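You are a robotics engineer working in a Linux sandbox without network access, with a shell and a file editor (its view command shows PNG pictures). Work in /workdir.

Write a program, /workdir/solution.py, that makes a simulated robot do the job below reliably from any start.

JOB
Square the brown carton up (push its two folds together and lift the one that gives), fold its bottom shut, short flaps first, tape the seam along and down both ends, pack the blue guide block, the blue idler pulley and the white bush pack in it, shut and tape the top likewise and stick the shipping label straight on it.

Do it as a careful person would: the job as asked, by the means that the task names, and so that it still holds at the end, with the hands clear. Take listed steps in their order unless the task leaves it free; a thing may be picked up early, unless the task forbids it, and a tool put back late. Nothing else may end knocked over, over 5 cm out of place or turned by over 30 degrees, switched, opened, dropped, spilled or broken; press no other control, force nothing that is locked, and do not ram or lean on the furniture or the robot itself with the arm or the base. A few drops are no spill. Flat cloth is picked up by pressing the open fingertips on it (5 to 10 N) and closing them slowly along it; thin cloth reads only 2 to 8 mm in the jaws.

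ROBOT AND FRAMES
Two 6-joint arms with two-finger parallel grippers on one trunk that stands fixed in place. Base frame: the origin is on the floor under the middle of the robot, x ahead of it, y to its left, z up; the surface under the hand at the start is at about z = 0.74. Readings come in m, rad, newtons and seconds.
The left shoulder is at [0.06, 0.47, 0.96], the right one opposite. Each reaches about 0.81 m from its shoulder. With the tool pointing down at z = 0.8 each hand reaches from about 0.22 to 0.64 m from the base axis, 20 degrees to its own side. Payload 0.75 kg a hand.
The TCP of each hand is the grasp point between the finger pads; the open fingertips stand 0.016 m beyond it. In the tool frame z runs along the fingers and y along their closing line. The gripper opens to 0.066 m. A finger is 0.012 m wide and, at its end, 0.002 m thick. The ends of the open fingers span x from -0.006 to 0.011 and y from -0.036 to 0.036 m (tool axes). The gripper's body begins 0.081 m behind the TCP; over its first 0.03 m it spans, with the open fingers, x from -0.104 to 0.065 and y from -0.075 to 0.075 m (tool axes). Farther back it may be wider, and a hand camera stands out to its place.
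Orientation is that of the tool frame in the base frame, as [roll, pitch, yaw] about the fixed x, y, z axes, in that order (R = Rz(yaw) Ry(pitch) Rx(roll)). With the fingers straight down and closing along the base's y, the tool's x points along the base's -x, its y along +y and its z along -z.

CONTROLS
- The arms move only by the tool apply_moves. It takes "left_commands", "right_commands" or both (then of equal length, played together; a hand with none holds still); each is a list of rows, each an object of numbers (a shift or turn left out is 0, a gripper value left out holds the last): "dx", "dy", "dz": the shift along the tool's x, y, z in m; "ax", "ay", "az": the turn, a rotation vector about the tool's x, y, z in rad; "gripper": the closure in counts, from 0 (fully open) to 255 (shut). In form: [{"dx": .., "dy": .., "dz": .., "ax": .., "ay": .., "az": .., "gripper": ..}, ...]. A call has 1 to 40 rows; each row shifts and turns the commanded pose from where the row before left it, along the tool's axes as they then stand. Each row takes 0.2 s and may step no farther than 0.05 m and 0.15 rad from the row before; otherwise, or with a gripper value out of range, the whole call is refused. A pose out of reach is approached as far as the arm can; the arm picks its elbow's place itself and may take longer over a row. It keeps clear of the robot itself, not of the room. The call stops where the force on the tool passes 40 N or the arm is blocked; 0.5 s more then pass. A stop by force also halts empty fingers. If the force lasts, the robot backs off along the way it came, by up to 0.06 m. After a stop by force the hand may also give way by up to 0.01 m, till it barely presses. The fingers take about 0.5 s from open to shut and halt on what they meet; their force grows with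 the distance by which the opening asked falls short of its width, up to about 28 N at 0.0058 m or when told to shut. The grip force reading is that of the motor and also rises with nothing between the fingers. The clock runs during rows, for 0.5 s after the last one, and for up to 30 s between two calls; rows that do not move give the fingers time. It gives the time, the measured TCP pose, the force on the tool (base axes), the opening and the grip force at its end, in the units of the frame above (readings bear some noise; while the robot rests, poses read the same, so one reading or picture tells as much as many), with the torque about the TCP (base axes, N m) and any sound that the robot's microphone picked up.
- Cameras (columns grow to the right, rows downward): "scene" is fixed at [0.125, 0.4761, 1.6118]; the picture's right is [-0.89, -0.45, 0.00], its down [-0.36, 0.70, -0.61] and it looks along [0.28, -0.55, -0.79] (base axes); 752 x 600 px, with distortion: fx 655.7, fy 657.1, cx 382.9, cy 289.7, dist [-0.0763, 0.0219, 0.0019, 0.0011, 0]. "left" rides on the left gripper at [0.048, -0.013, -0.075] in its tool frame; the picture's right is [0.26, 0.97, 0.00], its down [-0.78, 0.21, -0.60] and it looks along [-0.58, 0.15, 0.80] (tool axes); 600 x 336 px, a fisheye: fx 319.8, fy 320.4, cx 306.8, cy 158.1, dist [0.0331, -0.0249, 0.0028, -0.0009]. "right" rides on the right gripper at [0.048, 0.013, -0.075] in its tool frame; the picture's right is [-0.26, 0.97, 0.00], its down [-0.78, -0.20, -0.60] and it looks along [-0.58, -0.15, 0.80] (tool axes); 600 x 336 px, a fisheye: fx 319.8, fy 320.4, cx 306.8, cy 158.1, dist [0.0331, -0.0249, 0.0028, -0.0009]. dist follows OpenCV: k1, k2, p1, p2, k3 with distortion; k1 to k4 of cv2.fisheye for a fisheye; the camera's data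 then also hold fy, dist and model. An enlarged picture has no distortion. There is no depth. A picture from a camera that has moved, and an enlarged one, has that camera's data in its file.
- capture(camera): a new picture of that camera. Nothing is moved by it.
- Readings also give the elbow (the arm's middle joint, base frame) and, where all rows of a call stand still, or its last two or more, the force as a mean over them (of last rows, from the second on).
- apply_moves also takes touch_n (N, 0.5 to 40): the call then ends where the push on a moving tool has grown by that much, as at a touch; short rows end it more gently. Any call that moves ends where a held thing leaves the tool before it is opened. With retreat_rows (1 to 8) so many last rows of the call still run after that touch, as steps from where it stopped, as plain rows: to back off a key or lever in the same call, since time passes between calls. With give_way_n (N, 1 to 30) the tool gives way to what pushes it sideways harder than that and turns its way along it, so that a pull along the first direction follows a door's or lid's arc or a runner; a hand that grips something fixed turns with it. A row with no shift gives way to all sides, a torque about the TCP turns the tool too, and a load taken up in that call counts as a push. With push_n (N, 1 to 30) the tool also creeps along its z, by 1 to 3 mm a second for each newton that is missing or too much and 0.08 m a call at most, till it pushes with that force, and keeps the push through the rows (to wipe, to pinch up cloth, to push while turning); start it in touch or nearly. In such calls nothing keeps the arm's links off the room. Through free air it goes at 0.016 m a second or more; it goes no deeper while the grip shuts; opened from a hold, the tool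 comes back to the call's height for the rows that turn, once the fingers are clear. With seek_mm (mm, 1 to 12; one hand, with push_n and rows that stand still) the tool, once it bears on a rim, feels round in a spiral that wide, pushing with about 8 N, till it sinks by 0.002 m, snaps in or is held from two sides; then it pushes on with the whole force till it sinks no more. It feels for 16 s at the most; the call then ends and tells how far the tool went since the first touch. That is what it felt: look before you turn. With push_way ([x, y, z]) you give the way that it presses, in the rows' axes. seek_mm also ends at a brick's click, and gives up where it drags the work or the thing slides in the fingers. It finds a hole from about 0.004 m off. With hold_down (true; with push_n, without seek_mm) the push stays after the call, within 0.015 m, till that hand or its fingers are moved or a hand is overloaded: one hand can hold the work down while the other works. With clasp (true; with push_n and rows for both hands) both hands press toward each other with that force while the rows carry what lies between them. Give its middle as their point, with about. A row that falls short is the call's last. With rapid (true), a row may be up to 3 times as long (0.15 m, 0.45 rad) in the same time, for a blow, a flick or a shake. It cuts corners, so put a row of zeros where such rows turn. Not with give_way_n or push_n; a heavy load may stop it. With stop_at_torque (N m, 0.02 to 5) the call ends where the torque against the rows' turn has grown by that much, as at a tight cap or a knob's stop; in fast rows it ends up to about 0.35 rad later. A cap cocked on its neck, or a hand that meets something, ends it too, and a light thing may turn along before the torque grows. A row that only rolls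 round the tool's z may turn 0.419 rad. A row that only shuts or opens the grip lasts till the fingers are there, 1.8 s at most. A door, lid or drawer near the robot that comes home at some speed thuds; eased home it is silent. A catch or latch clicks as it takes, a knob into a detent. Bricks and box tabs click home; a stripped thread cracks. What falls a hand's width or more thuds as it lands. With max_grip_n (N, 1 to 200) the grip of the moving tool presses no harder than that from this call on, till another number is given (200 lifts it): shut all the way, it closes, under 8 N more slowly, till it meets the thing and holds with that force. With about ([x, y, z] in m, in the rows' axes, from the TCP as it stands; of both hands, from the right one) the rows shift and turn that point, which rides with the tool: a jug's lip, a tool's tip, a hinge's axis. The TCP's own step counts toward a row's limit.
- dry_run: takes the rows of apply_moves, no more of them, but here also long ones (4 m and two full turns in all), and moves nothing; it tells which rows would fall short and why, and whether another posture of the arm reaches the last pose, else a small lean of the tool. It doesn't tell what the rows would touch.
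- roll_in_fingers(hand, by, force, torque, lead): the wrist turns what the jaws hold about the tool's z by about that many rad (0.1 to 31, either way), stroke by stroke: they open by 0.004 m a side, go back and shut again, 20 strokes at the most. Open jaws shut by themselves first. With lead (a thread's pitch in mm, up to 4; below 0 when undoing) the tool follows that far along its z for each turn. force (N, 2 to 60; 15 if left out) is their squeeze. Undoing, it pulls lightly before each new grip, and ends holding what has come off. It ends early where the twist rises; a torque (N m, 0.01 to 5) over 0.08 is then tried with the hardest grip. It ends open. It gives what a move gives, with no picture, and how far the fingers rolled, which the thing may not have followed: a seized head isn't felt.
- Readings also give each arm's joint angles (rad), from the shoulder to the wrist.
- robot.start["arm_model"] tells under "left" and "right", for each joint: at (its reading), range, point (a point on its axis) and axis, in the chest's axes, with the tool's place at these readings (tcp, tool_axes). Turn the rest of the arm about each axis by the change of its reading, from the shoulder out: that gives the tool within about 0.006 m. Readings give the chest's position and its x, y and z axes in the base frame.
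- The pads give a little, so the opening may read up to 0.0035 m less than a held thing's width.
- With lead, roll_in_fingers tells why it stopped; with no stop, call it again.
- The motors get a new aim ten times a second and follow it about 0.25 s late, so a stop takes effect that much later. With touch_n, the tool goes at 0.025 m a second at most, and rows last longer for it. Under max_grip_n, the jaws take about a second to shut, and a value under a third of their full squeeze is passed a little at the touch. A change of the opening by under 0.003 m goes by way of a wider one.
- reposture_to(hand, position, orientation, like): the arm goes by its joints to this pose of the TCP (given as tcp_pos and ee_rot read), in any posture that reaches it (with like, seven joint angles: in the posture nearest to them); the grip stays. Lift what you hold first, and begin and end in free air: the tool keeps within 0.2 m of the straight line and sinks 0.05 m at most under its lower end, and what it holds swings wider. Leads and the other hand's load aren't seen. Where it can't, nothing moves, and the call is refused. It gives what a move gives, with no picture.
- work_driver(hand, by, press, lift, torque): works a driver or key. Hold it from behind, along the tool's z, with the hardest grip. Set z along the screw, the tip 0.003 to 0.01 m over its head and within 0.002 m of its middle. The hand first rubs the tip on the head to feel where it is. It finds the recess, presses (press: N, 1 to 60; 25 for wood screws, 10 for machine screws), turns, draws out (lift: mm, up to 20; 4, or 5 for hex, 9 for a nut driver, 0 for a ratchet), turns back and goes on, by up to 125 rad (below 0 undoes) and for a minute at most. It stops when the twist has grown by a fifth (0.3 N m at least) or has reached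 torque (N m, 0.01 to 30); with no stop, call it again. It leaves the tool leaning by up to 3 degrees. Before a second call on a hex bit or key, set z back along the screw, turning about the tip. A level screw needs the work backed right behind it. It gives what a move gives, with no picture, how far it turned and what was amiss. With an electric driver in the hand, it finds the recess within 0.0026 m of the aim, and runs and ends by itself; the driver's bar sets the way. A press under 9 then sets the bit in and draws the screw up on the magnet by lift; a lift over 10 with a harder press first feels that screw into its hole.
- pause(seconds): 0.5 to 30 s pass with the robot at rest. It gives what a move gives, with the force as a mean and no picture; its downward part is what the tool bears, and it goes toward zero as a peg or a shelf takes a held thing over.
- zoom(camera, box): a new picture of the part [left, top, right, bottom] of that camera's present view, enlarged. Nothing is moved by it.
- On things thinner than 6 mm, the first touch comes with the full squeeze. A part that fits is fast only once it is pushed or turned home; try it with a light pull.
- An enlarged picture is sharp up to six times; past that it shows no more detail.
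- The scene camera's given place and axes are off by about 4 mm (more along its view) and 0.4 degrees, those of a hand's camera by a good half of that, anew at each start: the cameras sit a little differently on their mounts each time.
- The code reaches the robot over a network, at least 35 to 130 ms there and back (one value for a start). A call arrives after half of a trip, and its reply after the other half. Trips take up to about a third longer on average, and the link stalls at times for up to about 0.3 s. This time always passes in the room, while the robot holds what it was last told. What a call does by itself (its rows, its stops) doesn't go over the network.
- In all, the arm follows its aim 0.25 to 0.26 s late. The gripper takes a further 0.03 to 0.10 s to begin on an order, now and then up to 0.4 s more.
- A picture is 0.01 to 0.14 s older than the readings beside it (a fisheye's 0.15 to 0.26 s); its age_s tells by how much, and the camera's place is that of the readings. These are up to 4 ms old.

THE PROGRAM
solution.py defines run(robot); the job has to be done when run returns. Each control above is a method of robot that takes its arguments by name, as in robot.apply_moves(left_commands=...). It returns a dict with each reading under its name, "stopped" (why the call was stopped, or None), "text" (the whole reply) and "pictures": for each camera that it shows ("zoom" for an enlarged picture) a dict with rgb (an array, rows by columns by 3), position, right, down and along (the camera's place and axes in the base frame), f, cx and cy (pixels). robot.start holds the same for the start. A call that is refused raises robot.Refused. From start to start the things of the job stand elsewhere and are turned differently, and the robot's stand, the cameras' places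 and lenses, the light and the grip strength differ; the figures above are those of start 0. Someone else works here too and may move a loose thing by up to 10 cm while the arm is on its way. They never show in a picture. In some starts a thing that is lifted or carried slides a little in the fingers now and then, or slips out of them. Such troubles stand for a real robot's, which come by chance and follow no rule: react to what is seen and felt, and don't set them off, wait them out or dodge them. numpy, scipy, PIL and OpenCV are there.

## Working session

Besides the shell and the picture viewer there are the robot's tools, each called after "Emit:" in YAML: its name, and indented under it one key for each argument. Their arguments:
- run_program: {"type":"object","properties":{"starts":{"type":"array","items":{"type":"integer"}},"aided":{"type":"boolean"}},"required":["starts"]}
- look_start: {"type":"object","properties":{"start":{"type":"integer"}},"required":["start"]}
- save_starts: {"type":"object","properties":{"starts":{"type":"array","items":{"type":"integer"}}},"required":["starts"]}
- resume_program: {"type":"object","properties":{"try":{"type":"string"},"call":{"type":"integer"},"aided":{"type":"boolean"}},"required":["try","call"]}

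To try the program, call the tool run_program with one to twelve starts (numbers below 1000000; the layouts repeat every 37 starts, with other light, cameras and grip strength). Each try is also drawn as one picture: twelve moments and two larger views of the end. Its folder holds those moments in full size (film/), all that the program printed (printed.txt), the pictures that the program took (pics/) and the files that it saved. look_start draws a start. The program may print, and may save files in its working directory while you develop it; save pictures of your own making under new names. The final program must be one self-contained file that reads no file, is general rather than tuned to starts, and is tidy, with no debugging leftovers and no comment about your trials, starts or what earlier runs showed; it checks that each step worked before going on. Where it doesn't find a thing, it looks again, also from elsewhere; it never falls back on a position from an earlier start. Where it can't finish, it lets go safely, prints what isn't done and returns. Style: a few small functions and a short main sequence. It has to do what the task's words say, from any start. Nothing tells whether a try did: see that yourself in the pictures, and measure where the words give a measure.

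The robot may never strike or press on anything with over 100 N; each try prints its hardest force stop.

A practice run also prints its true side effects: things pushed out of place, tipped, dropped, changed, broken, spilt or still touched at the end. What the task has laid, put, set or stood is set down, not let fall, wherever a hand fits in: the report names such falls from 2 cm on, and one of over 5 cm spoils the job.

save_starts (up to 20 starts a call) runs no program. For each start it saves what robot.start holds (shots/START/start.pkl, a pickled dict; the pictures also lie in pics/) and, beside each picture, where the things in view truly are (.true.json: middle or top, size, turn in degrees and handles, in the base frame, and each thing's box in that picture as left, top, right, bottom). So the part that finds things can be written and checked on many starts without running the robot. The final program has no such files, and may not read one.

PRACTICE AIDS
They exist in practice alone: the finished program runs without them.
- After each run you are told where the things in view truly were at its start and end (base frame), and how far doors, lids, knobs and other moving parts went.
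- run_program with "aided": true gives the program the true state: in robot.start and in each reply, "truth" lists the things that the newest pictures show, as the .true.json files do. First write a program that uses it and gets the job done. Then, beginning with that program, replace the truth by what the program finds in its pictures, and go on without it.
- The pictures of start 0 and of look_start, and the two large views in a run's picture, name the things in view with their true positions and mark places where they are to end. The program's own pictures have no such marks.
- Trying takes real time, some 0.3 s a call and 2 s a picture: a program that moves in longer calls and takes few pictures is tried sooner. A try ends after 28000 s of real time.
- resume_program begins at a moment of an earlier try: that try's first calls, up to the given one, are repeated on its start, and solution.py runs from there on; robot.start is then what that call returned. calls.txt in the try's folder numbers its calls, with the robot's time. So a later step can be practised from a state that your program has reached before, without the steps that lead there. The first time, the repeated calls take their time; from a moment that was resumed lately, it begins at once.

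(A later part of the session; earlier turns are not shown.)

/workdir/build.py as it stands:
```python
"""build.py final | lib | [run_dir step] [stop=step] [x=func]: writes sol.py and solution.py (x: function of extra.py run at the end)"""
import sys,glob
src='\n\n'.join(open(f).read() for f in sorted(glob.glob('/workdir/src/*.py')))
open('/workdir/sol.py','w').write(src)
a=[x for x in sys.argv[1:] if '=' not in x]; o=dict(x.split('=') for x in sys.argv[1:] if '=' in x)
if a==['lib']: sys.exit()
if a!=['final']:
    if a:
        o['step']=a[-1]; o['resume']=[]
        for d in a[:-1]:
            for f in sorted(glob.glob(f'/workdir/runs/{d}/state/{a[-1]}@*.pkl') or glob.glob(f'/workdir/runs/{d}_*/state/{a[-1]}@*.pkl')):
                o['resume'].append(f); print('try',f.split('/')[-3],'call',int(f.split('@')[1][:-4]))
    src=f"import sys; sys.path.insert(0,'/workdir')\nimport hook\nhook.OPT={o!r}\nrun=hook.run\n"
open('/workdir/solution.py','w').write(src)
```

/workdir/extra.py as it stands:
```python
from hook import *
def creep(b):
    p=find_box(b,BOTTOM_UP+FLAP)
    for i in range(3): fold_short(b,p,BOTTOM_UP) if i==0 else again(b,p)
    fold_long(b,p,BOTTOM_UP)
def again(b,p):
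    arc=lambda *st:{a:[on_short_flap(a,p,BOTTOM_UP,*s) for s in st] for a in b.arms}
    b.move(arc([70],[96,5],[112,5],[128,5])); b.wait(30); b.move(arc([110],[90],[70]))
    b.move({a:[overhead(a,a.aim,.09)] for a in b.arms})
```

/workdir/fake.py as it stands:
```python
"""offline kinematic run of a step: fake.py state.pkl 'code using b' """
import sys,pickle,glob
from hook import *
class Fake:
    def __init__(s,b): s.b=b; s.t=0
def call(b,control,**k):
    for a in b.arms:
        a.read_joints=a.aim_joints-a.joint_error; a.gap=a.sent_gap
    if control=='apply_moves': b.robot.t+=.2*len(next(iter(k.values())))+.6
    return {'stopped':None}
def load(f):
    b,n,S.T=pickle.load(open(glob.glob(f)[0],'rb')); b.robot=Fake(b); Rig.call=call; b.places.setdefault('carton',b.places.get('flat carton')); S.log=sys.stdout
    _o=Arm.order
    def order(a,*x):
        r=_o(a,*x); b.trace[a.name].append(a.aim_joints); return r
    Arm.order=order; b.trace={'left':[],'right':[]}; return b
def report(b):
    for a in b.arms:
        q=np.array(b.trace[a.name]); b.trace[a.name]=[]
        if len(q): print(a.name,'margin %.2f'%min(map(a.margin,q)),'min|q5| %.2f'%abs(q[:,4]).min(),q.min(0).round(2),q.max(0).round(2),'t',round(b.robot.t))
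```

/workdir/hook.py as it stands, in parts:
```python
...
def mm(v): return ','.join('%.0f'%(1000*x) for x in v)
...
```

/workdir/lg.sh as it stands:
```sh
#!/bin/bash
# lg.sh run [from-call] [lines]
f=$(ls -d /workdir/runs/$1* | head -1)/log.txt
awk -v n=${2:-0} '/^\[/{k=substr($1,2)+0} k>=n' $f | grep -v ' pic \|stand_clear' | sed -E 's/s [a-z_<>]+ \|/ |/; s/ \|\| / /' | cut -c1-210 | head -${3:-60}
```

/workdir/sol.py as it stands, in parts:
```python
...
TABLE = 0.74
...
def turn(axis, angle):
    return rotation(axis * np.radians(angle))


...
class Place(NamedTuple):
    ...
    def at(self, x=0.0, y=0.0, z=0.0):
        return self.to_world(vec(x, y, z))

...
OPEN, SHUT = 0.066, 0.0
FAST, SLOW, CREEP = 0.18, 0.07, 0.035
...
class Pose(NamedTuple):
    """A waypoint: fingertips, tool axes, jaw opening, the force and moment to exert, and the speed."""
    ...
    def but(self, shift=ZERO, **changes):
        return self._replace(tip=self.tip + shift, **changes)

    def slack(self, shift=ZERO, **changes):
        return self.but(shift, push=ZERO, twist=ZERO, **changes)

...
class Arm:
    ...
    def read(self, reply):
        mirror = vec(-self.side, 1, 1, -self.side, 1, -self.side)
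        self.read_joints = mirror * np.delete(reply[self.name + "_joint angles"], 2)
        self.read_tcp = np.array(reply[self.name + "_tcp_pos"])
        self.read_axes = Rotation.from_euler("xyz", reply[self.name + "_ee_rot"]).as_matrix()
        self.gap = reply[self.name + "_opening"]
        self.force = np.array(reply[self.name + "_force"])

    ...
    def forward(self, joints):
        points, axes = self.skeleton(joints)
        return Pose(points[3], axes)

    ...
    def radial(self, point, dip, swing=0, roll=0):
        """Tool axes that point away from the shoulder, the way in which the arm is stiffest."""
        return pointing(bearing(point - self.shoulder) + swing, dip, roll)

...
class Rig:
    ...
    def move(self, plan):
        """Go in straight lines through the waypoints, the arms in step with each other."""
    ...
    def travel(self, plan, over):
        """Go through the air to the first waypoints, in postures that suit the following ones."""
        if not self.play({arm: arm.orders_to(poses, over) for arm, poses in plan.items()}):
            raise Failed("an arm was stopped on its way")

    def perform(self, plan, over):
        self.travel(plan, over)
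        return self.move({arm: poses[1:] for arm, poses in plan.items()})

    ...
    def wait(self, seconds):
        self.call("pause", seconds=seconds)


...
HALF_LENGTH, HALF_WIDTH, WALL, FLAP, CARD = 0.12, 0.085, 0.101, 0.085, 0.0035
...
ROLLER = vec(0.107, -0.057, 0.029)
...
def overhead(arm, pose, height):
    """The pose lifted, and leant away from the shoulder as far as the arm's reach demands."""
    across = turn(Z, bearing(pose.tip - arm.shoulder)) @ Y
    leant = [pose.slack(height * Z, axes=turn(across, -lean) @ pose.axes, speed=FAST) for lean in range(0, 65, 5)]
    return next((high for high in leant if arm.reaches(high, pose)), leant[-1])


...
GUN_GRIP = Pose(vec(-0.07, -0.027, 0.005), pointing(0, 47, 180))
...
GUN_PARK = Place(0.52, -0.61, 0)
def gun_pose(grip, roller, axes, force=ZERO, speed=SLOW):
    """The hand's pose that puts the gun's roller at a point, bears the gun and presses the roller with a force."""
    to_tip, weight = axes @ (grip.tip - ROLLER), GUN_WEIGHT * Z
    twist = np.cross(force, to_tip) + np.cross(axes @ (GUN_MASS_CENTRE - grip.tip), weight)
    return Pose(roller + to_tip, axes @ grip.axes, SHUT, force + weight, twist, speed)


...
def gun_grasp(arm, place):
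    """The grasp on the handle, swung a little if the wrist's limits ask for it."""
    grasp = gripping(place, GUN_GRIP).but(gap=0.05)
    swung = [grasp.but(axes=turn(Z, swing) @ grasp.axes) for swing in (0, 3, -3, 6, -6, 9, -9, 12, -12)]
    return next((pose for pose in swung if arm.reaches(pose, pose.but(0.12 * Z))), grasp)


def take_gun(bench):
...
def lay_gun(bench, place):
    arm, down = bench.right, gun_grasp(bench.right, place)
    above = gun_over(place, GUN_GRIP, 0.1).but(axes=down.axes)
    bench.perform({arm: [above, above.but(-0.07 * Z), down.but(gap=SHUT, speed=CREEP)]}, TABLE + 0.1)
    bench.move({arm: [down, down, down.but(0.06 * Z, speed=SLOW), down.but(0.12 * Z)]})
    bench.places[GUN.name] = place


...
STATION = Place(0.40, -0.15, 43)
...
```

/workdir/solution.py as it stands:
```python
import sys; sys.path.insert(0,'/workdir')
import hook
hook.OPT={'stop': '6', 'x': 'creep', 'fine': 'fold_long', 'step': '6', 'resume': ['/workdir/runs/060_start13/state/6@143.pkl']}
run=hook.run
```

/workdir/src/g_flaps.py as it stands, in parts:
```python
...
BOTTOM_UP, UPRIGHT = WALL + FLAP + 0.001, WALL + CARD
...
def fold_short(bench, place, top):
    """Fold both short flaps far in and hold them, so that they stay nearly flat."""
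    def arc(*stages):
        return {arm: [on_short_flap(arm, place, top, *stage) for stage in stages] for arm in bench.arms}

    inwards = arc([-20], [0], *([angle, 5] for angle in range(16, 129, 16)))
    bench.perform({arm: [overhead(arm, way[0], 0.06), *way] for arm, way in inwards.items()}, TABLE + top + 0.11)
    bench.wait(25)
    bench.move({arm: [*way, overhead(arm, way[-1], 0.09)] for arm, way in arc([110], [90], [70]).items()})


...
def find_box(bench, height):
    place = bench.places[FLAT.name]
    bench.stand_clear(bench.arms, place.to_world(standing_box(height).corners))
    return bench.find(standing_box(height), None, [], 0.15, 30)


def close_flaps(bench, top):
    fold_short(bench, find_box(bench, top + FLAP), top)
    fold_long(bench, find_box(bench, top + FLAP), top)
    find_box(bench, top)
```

```bash
cd /workdir && ./lg.sh 062 149
```

```text
[149] 330 | l 352,-94,888 e 2,3,-5 f 4,-8,2 o0 | r 452,-209,896 e 1,-0,2 f 0,2,4 o0 C 401,-153,876 y40 up-90 p0 w92 bt-1 lb137 lt1 rb133
[151] 358 | l 352,-98,1038 e -0,1,1 f -3,7,-2 o0 | r 450,-209,1039 e 2,-2,2 f -4,-2,-2 o0 C 401,-153,876 y40 up-90 p0 w92 bt-1 lb83 lt1 rb83
[152] 361 | l 350,-95,888 e 1,2,-6 f 4,-8,2 o0 | r 454,-211,895 e 3,-2,1 f -1,2,4 o0 C 401,-153,876 y40 up-90 p0 w92 bt-1 lb137 lt1 rb136
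[154] 393 | l 353,-101,946 e 1,-1,-1 f 2,-3,-0 o0 | r 450,-208,946 e 2,-2,-1 f 1,1,-2 o0 C 401,-153,876 y40 up-90 p0 w92 bt-1 lb83 lt1 rb85
[155] 395 | l 352,-98,1040 e 0,1,3 f -3,7,-2 o0 | r 450,-209,1040 e 1,-2,3 f -4,-2,-1 o0 C 401,-153,876 y40 up-90 p0 w92 bt-1 lb83 lt1 rb85
[156] 398 | l 351,-95,888 e 1,2,-6 f 5,-9,2 o0 | r 454,-212,894 e 3,-3,1 f -1,2,4 o0 C 401,-153,876 y40 up-90 p0 w92 bt-1 lb137 lt1 rb136
[158] 430 | l 353,-99,945 e 1,1,-2 f 1,-3,-1 o0 | r 451,-207,947 e 3,-1,0 f 0,0,-2 o0 C 401,-153,876 y40 up-90 p0 w92 bt-1 lb83 lt1 rb85
[159] 432 | l 353,-98,1037 e 1,1,-0 f -3,6,-3 o0 | r 451,-209,1041 e 3,-2,4 f -5,-2,-3 o0 C 401,-153,876 y40 up-90 p0 w92 bt-1 lb83 lt1 rb85
[160] 436 | l 486,-76,1053 e 2,1,1 f 1,-0,2 o0 | r 315,-232,1057 e -0,-3,6 f 2,2,1 o0 C 401,-153,876 y40 up-90 p0 w92 bt-1 lb83 lt1 rb85
[161] 438 | l 485,-76,992 e 1,1,1 f -2,3,-0 o0 | r 317,-230,993 e 1,-1,2 f 0,-1,-0 o0 C 401,-153,876 y40 up-90 p0 w92 bt-1 lb83 lt1 rb85
[162] 439 | l 466,-93,999 e -0,0,2 f -5,7,-2 o0 | r 333,-214,998 e 0,-1,1 f -3,-2,-0 o0 C 402,-151,877 y41 up-90 p0 w91 fb1 lb83 lt1 rb85
[163] 440 | l 455,-105,995 e -1,-3,-2 f 8,-2,3 o0 | r 345,-203,1000 e 1,-0,4 f -6,-5,-1 o0 C 403,-148,876 y41 up-90 p0 w89 bb14 fb11 lb83 lt1 rb85
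[164] 441 | l 446,-112,981 e 1,0,-11 f 10,-3,7 o0 | r 357,-195,996 e 1,-2,3 f -7,-6,1 o0 C 402,-148,876 y41 up-90 p0 w90 bb27 fb23 lb84 lt1 rb85
[165] 442 | l 440,-119,978 e 5,3,-5 f 10,-3,6 o0 | r 367,-186,986 e 2,-2,3 f -6,-4,3 o0 C 401,-150,876 y40 up-90 p0 w90 bb34 bt-1 fb38 ft2 lb86 lt1 rb86
[166] 443 | l 439,-120,969 e 10,7,-1 f 8,-1,8 o0 | r 375,-180,975 e 4,-1,5 f -3,-4,5 o0 C 398,-152,876 y40 up-90 p0 w90 bb38 bt-2 fb51 ft4 lb87 lt1 rb87
[167] 444 | l 428,-128,962 e 3,2,5 f 6,-4,9 o0 | r 376,-178,957 e 2,-2,0 f 1,0,9 o0 C 393,-157,876 y41 up-90 p-0 w90 bb51 bt-6 fb68 ft8 lb88 rb88
[168] 445 | l 420,-134,949 e -4,-3,5 f 4,-6,10 o0 | r 376,-177,942 e 1,-2,-2 f 3,2,7 o0 C 392,-157,876 y41 up-90 p-0 w90 bb70 bt-6 fb83 ft9 lb89 rb89
[169] 446 | l 418,-133,934 e -8,-3,2 f 2,-5,10 o0 | r 377,-177,935 e 3,-0,3 f 3,1,13 o0 C 393,-155,876 y40 up-90 p-0 w91 bb90 bt-3 fb90 ft7 lb90 lt1 rb90
[171] 473 | l 420,-132,937 e -6,-3,5 f -3,2,2 o0 | r 377,-177,935 e 3,-1,3 f 1,1,3 o0 C 394,-155,876 y41 up-90 p0 w91 bb85 bt-3 fb90 ft7 lb89 rb89
[172] 474 | l 429,-128,960 e 4,2,9 f -3,5,-1 o0 | r 378,-176,958 e 3,-1,7 f -0,0,-2 o0 C 399,-152,876 y40 up-90 p-0 w90 bb58 fb67 ft3 lb88 rb88
[173] 475 | l 431,-125,977 e 1,1,5 f -4,5,-2 o0 | r 371,-181,976 e 0,-1,5 f 1,1,-1 o0 C 401,-150,876 y41 up-90 p0 w90 bb53 fb53 ft1 lb87 lt1 rb87
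[174] 476 | l 429,-127,1028 e -0,-1,-4 f 0,-1,-2 o0 | r 371,-181,1036 e 0,-1,5 f -0,-1,-2 o0 C 401,-150,876 y41 up-90 p0 w90 bb53 fb53 ft1 lb87 lt1 rb87
DONE 476s call 174 C 401,-150,876 y41 up-90 p0 w90 bb53 fb53 ft1 lb87 lt1 rb87
```

```bash
cd /workdir && python3 - <<'E'
p='src/g_flaps.py'; s=open(p).read()
s=s.replace("bench.wait(25)","bench.wait(10)").replace("range(16, 129, 16)","range(13, 134, 15)")
open(p,'w').write(s)
E
cat > src/h_tape.py <<'E'
# ------------------------------------------------------------------ taping

ROLLER_RADIUS, TAPE_PRESS = 0.0135, 8


def rolling(place, top, along, up, slant, forwards=0, down=0):
    """The gun with its roller by the seam, slanted up from the seam's direction and pressed on."""
    axes = place.axes @ turn(X, slant) @ np.column_stack([-Y, Z, -X])
    force = TAPE_PRESS * place.axes @ (0, forwards, -down)
    return gun_pose(GUN_GRIP, place.at(0, along, top + 0.002 + up), axes, force)


def tape_ways(place, top):
    """The gun's way up the right end and on to the top, and its way on from there and down the left end."""
    edge, lift = HALF_LENGTH + CARD, ROLLER_RADIUS
    end, corner = edge + lift, edge + 0.7 * lift
    first = [(-end - 0.04, 0.08, 110), (-end - 0.03, 0.02, 150), (-end - 0.02, -0.04, 150), (-end, -0.04, 150),
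             (-end, -0.04, 150, 1), (-end, 0, 150, 1), (-corner, 0.7 * lift, 120, 0.7, 0.7), (-edge, lift, 90, 0, 1),
             (-0.03, lift, 90, 0, 1)]
    second = [(edge, lift, 70, 0, 1), (corner, 0.7 * lift, 45, -0.7, 0.7), (end, 0, 25, -1), (end, -0.058, 25, -1),
              (end + 0.01, -0.058, 25), (end + 0.06, -0.05, 60), (end + 0.09, 0.0, 80), (end + 0.06, 0.08, 90)]
    return [[rolling(place, top, *stage) for stage in stages] for stages in (first, second)]


def pressing_top(arm, place, top, x, y, swing, gap, force):
    """Waypoints that bring the fingertips down on the shut carton."""
    down = Pose(place.at(x, y, top + 0.006), arm.radial(place.at(), 48 + min(swing, 0) / 3, swing), gap, -force * Z, speed=SLOW)
    return [overhead(arm, down, 0.09), down.slack(0.05 * Z), down.but(0.02 * Z), down]


def run_tape(bench, place, top):
    left, right = bench.arms
    first, second = tape_ways(place, top)
    astride = pressing_top(left, place, top, 0, 0.07, 15, OPEN, 16)
    aside = pressing_top(left, place, top, 0.06, 0.02, -25, SHUT, 10)
    bench.perform({left: astride}, TABLE + top + 0.11)
    bench.travel({right: first + second}, TABLE + top + 0.2)
    bench.move({right: first})
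    bench.move({left: [astride[1], astride[1].but(gap=SHUT), *aside[1:]]})
    bench.move({right: second})
    bench.move({left: aside[1::-1]})


def tape_seam(bench, top):
    place = find_box(bench, top + 0.02)
    take_gun(bench)
    run_tape(bench, place, top)
    lay_gun(bench, GUN_PARK)
    find_box(bench, top)
E
cat > src/z_main.py <<'E'
STEPS = [("find the carton", calibrate), ("find the other things", survey), ("make room", make_room),
         ("park the gun", park_gun), ("square the carton up", square_up), ("stand it on end", stand_on_end),
         ("fold the bottom", lambda b: close_flaps(b, BOTTOM_UP)), ("tape the bottom", lambda b: tape_seam(b, BOTTOM_UP))]
E
python3 build.py 060 6 fine=run_tape; python3 - <<'E' 2>&1 | grep -v '^  File\|\^\^'
from fake import *
b=load('runs/060_start13/state/6@*')
R=b.right
def gunpts(q):
    p=R.forward(q); A=p.axes@GUN_GRIP.axes.T
    return p.tip+A@(ROLLER-GUN_GRIP.tip),A
for top in BOTTOM_UP,UPRIGHT:
    g=gun_grasp(R,GUN_PARK); b.travel({R:[g.but(.12*Z),g]},1); report(b)
    run_tape(b,STATION,top); lay_gun(b,GUN_PARK)
    if top==BOTTOM_UP:
      for q in b.trace['right'][::7]: r,A=gunpts(q); print(q.round(1),mm(r),A[2].round(1))
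    report(b)
E
```

```text
try 060_start13 call 143
right margin 0.64 min|q5| 0.40 [-0.6  -0.19  1.34  1.04  0.4  -1.82] [0.01 0.46 2.3  1.43 1.54 1.25] t 12
Traceback (most recent call last):
sol.Failed: the left hand cannot reach [ 0.382 -0.097  0.983]
```

```bash
cd /workdir && ls && wc -l src/*.py && cat src/a_core.py
```

```text
__pycache__
build.py
dev.py
extra.py
fake.py
hook.py
kin.py
lg.sh
mock.py
mont.py
pics
q.py
runs
shots
sol.py
solution.py
src
start0
tmp
truth.py
v.sh
  395 src/a_core.py
  163 src/b_vision.py
  178 src/c_bench.py
  146 src/d_goods.py
   58 src/e_gun.py
  122 src/f_erect.py
   52 src/g_flaps.py
   49 src/h_tape.py
    3 src/z_main.py
 1166 total
"""Erect, tape, pack, close and label a carton with two soft arms.

Lengths are in metres, forces in newtons, joint angles in radians and all other
angles in degrees. The arms are springs, so a force is exerted by aiming beyond
the point of contact by as much as the joints give under that force.
"""
import itertools
from typing import NamedTuple

import cv2
import numpy as np
from scipy.ndimage import map_coordinates
from scipy.optimize import least_squares
from scipy.spatial import ConvexHull
from scipy.spatial.transform import Rotation


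class Failed(Exception):
    """A step cannot be finished."""


# ------------------------------------------------------------------ geometry

X, Y, Z = np.eye(3)
ZERO = np.zeros(3)
TABLE = 0.74


def vec(*numbers):
    return np.array(numbers, float)


def norm(v):
    return np.linalg.norm(v, axis=-1)


def unit(v):
    return v / norm(v)[..., None]


def sin(angle):
    return np.sin(np.radians(angle))


def cos(angle):
    return np.cos(np.radians(angle))


def wrap(angle, period=360):
    return (angle + period / 2) % period - period / 2


def bearing(v):
    return np.degrees(np.arctan2(v[1], v[0]))


def rotation(vector):
    return cv2.Rodrigues(np.asarray(vector, float))[0]


def rotation_vector(matrix):
    return Rotation.from_matrix(matrix).as_rotvec()


def turn(axis, angle):
    return rotation(axis * np.radians(angle))


def pointing(heading, dip, roll=0):
    """Tool axes with the fingers dipped below a heading; at roll 0 the camera is underneath."""
    return turn(Z, heading) @ turn(Y, 90 + dip) @ turn(Z, roll)


def frame(z, towards_x):
    y = unit(np.cross(z, towards_x))
    return np.column_stack([np.cross(y, unit(z)), y, unit(z)])


def cuboid(xs, ys, zs):
    return np.array(list(itertools.product(xs, ys, zs)), float)


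def cylinder(x, y, radius, zs):
    return np.array([(x + radius * cos(a), y + radius * sin(a), z) for a in range(0, 360, 18) for z in zs])


def clearance(points, solids):
    """The least distance of the points from any of the convex solids."""
    return min(((points @ faces[:, :3].T + faces[:, 3]).max(axis=1).min()
                for faces in (ConvexHull(solid).equations for solid in solids)), default=1.0)


class Place(NamedTuple):
    """A frame that stands on the table."""
    x: float
    y: float
    yaw: float

    @property
    def axes(self):
        return turn(Z, self.yaw)

    def at(self, x=0.0, y=0.0, z=0.0):
        return self.to_world(vec(x, y, z))

    def to_world(self, points):
        return points @ self.axes.T + (self.x, self.y, TABLE)

    def to_local(self, points):
        return (points - (self.x, self.y, TABLE)) @ self.axes

    def towards(self, other, share):
        return Place(*(self + share * vec(other.x - self.x, other.y - self.y, wrap(other.yaw - self.yaw))))


# ------------------------------------------------------------------ the arms

UPPER_ARM, ELBOW_CRANK, FOREARM, HAND = np.hypot(0.3, 0.06), np.arctan2(0.06, 0.3), 0.3, 0.2158
TIP_BEYOND_TCP = 0.016
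JOINT_LOW = vec(-3.054, -1.815, 0.46, -3.054, -1.832, -3.054)
JOINT_HIGH = vec(3.054, 1.221, 3.106, 3.054, 2.199, 3.054)
STIFFNESS = vec(78, 265, 200, 100, 250, 10.4)
FRICTION = vec(0.002, 0.011, 0.007, 0.003, 0.003, 0.003)
SAG = vec(0, 0.007, 0.005, 0, 0, 0)
HAND_CORNERS = np.vstack([cuboid((-0.02, 0.02), (-0.075, 0.075), (-0.094, -0.119)),
                          cuboid([-0.104], (-0.022, 0.022), (-0.121, -0.156)), cuboid([0.065], (-0.03, 0.03), [-0.085])])
STAND_FRONT, STAND_TOP = 0.19, 0.86
OPEN, SHUT = 0.066, 0.0
FAST, SLOW, CREEP = 0.18, 0.07, 0.035
ROW_TIME, ROW_SHIFT, ROW_TURN, ROWS_PER_CALL = 0.2, 0.048, 0.145, 40


class Pose(NamedTuple):
    """A waypoint: fingertips, tool axes, jaw opening, the force and moment to exert, and the speed."""
    tip: np.ndarray
    axes: np.ndarray
    gap: float = None
    push: np.ndarray = ZERO
    twist: np.ndarray = ZERO
    speed: float = FAST

    def but(self, shift=ZERO, **changes):
        return self._replace(tip=self.tip + shift, **changes)

    def slack(self, shift=ZERO, **changes):
        return self.but(shift, push=ZERO, twist=ZERO, **changes)

    def backed(self, distance, **changes):
        return self.slack(-distance * self.axes[:, 2], **changes)

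    def towards(self, goal, share):
        swing = rotation(share * rotation_vector(self.axes.T @ goal.axes))
        return Pose(self.tip + share * (goal.tip - self.tip), self.axes @ swing,
                    self.gap if goal.gap is None else goal.gap,
                    self.push + share * (goal.push - self.push), self.twist + share * (goal.twist - self.twist))

    def to_world(self, points):
        return self.tip + points @ self.axes.T

    def meets_stand(self):
        return any(x < STAND_FRONT and z < STAND_TOP for x, _, z in self.to_world(HAND_CORNERS))

    def rows_to(self, goal):
        way = max(norm(goal.tip - self.tip), 0.25 * norm(rotation_vector(self.axes.T @ goal.axes)),
                  0.002 * norm(goal.push - self.push))
        return int(way / goal.speed / ROW_TIME) + (1 if goal.gap in (None, self.gap) else 2)


def joint_way(start, goal):
    """Small steps between two postures; while the wrist passes through straight, it alone moves."""
    stops = [start, goal]
    if start[4] * goal[4] < 0:
        middle = (start + goal) / 2
        stops[1:1] = [vec(*middle[:4], np.copysign(0.35, end[4]), middle[5]) for end in (start, goal)]
    legs = [np.linspace(a, b, int(norm(b - a) / 0.14) + 2)[1:] for a, b in zip(stops, stops[1:])]
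    return np.vstack([start, *legs])


class Arm:
    """Kinematics of one arm, its latest readings and what it was last told."""

    def __init__(self, name, side, reply):
        self.name, self.side = name, side
        self.shoulder = vec(0.06, 0.47 * side, 0.96)
        self.joint_error = np.zeros(6)
        self.camera_error = ZERO
        self.sent_gap = OPEN
        self.read(reply)
        self.forget_aim()

    def read(self, reply):
        mirror = vec(-self.side, 1, 1, -self.side, 1, -self.side)
        self.read_joints = mirror * np.delete(reply[self.name + "_joint angles"], 2)
        self.read_tcp = np.array(reply[self.name + "_tcp_pos"])
        self.read_axes = Rotation.from_euler("xyz", reply[self.name + "_ee_rot"]).as_matrix()
        self.gap = reply[self.name + "_opening"]
        self.force = np.array(reply[self.name + "_force"])

    @property
    def joints(self):
        return self.read_joints + self.joint_error

    @property
    def pose(self):
        return self.forward(self.joints)

    def forget_aim(self):
        """After a stop the robot aims at where it stands."""
        self.sent_tcp, self.sent_axes, self.sent_joints = self.read_tcp, self.read_axes, self.read_joints
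        self.drag = np.zeros(6)
        self.aim_here()

    def aim_here(self):
        self.aim, self.aim_joints, self.trim = self.pose.but(gap=self.sent_gap), self.joints, ZERO

    def skeleton(self, joints):
        """Shoulder, elbow, wrist and fingertips, and the tool axes."""
        upper = rotation(Z * joints[0]) @ rotation(Y * joints[1])
        fore = upper @ rotation(Y * joints[2])
        axes = fore @ rotation(Z * joints[3]) @ rotation(Y * joints[4]) @ rotation(Z * joints[5])
        links = [self.shoulder, upper @ (0.06, 0, 0.3), FOREARM * fore[:, 2], HAND * axes[:, 2]]
        return np.cumsum(links, axis=0), axes

    def forward(self, joints):
        points, axes = self.skeleton(joints)
        return Pose(points[3], axes)

    def postures(self, pose):
        """Joint angles for the pose with the wrist either way round; none where it is too far."""
        wrist = pose.tip - HAND * pose.axes[:, 2] - self.shoulder
        span = norm(wrist)
        if span > UPPER_ARM + FOREARM - 0.002:
            return []
        waist = np.arctan2(wrist[1], wrist[0])
        lean = (np.arctan2(norm(wrist[:2]), wrist[2]) - ELBOW_CRANK
                - np.arccos((UPPER_ARM ** 2 + span ** 2 - FOREARM ** 2) / (2 * UPPER_ARM * span)))
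        elbow = np.pi + ELBOW_CRANK - np.arccos((UPPER_ARM ** 2 + FOREARM ** 2 - span ** 2) / (2 * UPPER_ARM * FOREARM))
        rest = (rotation(Z * waist) @ rotation(Y * (lean + elbow))).T @ pose.axes
        twist, spin = np.arctan2(rest[1, 2], rest[0, 2]), np.arctan2(rest[2, 1], -rest[2, 0])
        bend = np.arccos(np.clip(rest[2, 2], -1, 1))
        return [vec(waist, lean, elbow, twist, bend, spin),
                vec(waist, lean, elbow, wrap(twist + np.pi, 2 * np.pi), -bend, wrap(spin + np.pi, 2 * np.pi))]

    def inverse(self, pose, near):
        options = [near + wrap(joints - near, 2 * np.pi) for joints in self.postures(pose)]
        return min(options, key=lambda joints: np.abs(joints - near).sum(), default=None)

    def margin(self, joints):
        """How far the joints are from their limits."""
        if joints is None:
            return -1.0
        return min((joints - self.joint_error - JOINT_LOW).min(), (JOINT_HIGH - joints + self.joint_error).min())

    def posture_for(self, poses):
        """The posture at the first pose from which all the others are reached best, or None."""
        way = [a.towards(b, share) for a, b in zip(poses, poses[1:]) for share in (0.25, 0.5, 0.75, 1)]
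        if any(pose.meets_stand() for pose in poses):
            return None
        best, best_score = None, -np.inf
        for first in self.postures(poses[0]):
            joints, margin = first, self.margin(first)
            for pose in way:
                if margin > 0:
                    joints = self.inverse(pose, joints)
                    margin = min(margin, self.margin(joints))
            score = min(margin, 0.3) - 0.01 * np.abs(first - self.aim_joints).sum()
            if margin > 0.03 and score > best_score:
                best, best_score = first, score
        return best

    def reaches(self, *poses):
        return self.posture_for(poses) is not None

    def radial(self, point, dip, swing=0, roll=0):
        """Tool axes that point away from the shoulder, the way in which the arm is stiffest."""
        return pointing(bearing(point - self.shoulder) + swing, dip, roll)

    def give(self, joints, pose):
        """How far the joints give when the tool exerts the pose's force and moment."""
        (shoulder, elbow, wrist, tip), axes = self.skeleton(joints)
        hinge, fore = rotation(Z * joints[0]) @ Y, unit(wrist - elbow)
        spindles = np.array([Z, hinge, hinge, fore, rotation(fore * joints[3]) @ hinge, axes[:, 2]])
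        levers = tip - np.array([shoulder, shoulder, elbow, wrist, wrist, wrist])
        return np.sum(spindles * (np.cross(levers, pose.push) + pose.twist), axis=1) / STIFFNESS

    def order(self, pose, joints=None):
        """Take the pose as the next aim; give the joint readings and the opening to ask for."""
        if joints is None:
            joints = self.inverse(pose.but(self.trim), self.aim_joints)
        if self.margin(joints) < -0.02:
            raise Failed(f"the {self.name} hand cannot reach {pose.tip.round(3)}")
        self.drag = np.clip(self.drag + (joints - self.aim_joints) / 0.004, -1, 1)
        self.aim, self.aim_joints = pose, joints
        asked = joints - self.joint_error - SAG + FRICTION * self.drag + self.give(joints, pose)
        return np.clip(asked, JOINT_LOW + 0.005, JOINT_HIGH - 0.005), pose.gap

    def rows_needed(self, joints):
        pose = self.forward(joints).backed(TIP_BEYOND_TCP)
        swing = norm(rotation_vector(self.sent_axes.T @ pose.axes))
        return int(max(norm(pose.tip - self.sent_tcp) / ROW_SHIFT, swing / ROW_TURN,
                       np.abs(joints - self.sent_joints).max() / 0.25)) + 1

    def row(self, joints, gap):
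        """The row of apply_moves that takes the commanded pose on to these joint readings."""
        pose = self.forward(joints).backed(TIP_BEYOND_TCP)
        step = np.r_[self.sent_axes.T @ (pose.tip - self.sent_tcp), rotation_vector(self.sent_axes.T @ pose.axes)]
        row = dict(zip(("dx", "dy", "dz", "ax", "ay", "az"), step.round(7).tolist()))
        row["gripper"] = float(255 * (1 - gap / OPEN))
        self.sent_tcp, self.sent_axes, self.sent_joints, self.sent_gap = pose.tip, pose.axes, joints, gap
        return row

    def raised(self, joints, height):
        while self.forward(joints).tip[2] < height and joints[1] > -1.5:
            joints = joints - vec(0, 0.01, 0, 0, 0, 0)
        return joints

    def orders_to(self, poses, over):
        """Swing joint by joint to the first pose, with the fingertips above a height on the way."""
        goal = self.posture_for(poses)
        if goal is None:
            raise Failed(f"the {self.name} hand cannot work at {poses[-1].tip.round(3)}")
        way = [self.raised(joints, over) for joints in joint_way(self.aim_joints, goal)] + [goal]
        gap = self.aim.gap if poses[0].gap is None else poses[0].gap
        self.trim = ZERO
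        return [self.order(self.forward(joints).but(gap=gap), joints) for joints in way]


class Rig:
    """Both arms, moved together. A plan maps each arm that moves to its waypoints."""

    def __init__(self, robot):
        self.robot = robot
        self.left, self.right = self.arms = Arm("left", 1, robot.start), Arm("right", -1, robot.start)
        self.heard = ""

    def call(self, control, **arguments):
        reply = getattr(self.robot, control)(**arguments)
        if "left_tcp_pos" in reply:
            for arm in self.arms:
                arm.read(reply)
        self.heard += str(reply.get("heard", ""))
        return reply

    def play(self, orders):
        """Send the arms' orders as rows; say whether they ran to the end."""
        rows = {arm: [] for arm in orders}
        for index in range(max(map(len, orders.values()))):
            now = {arm: (arm.sent_joints, *own[min(index, len(own) - 1)]) for arm, own in orders.items()}
            count = max(arm.rows_needed(joints) for arm, (_, joints, _) in now.items())
            for arm, (start, joints, gap) in now.items():
                rows[arm] += [arm.row(between, gap) for between in np.linspace(start, joints, count + 1)[1:]]
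        for first in range(0, max(map(len, rows.values())), ROWS_PER_CALL):
            reply = self.call("apply_moves", **{arm.name + "_commands": own[first:first + ROWS_PER_CALL]
                                                for arm, own in rows.items()})
            if reply["stopped"] or any("out of reach" in key for key in reply):
                pressing = {arm: [arm.aim] for arm in self.arms if arm not in orders and arm.aim.push.any()}
                for arm in self.arms:
                    arm.forget_aim()
                if pressing:
                    self.move(pressing)
                return False
        for arm in orders:
            arm.aim_joints = arm.inverse(arm.forward(arm.aim_joints), arm.joints)
        return True

    def move(self, plan):
        """Go in straight lines through the waypoints, the arms in step with each other."""
        orders = {arm: [] for arm in plan}
        for index in range(max(map(len, plan.values()))):
            legs = {arm: (arm.aim, poses[min(index, len(poses) - 1)]) for arm, poses in plan.items()}
            count = max(start.rows_to(goal) for start, goal in legs.values())
            for arm, (start, goal) in legs.items():
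                orders[arm] += [arm.order(start.towards(goal, (row + 1) / count)) for row in range(count)]
        return self.play(orders)

    def travel(self, plan, over):
        """Go through the air to the first waypoints, in postures that suit the following ones."""
        if not self.play({arm: arm.orders_to(poses, over) for arm, poses in plan.items()}):
            raise Failed("an arm was stopped on its way")

    def perform(self, plan, over):
        self.travel(plan, over)
        return self.move({arm: poses[1:] for arm, poses in plan.items()})

    def settle(self, arm, tolerance=0.0015):
        """Trim away what the joints' friction leaves between the free tool and its aim."""
        for _ in range(3):
            miss = arm.aim.tip - arm.pose.tip
            if norm(miss) < tolerance:
                break
            arm.trim = arm.trim + 0.8 * np.clip(miss, -0.015, 0.015)
            self.move({arm: [arm.aim]})

    def wait(self, seconds):
        self.call("pause", seconds=seconds)
```

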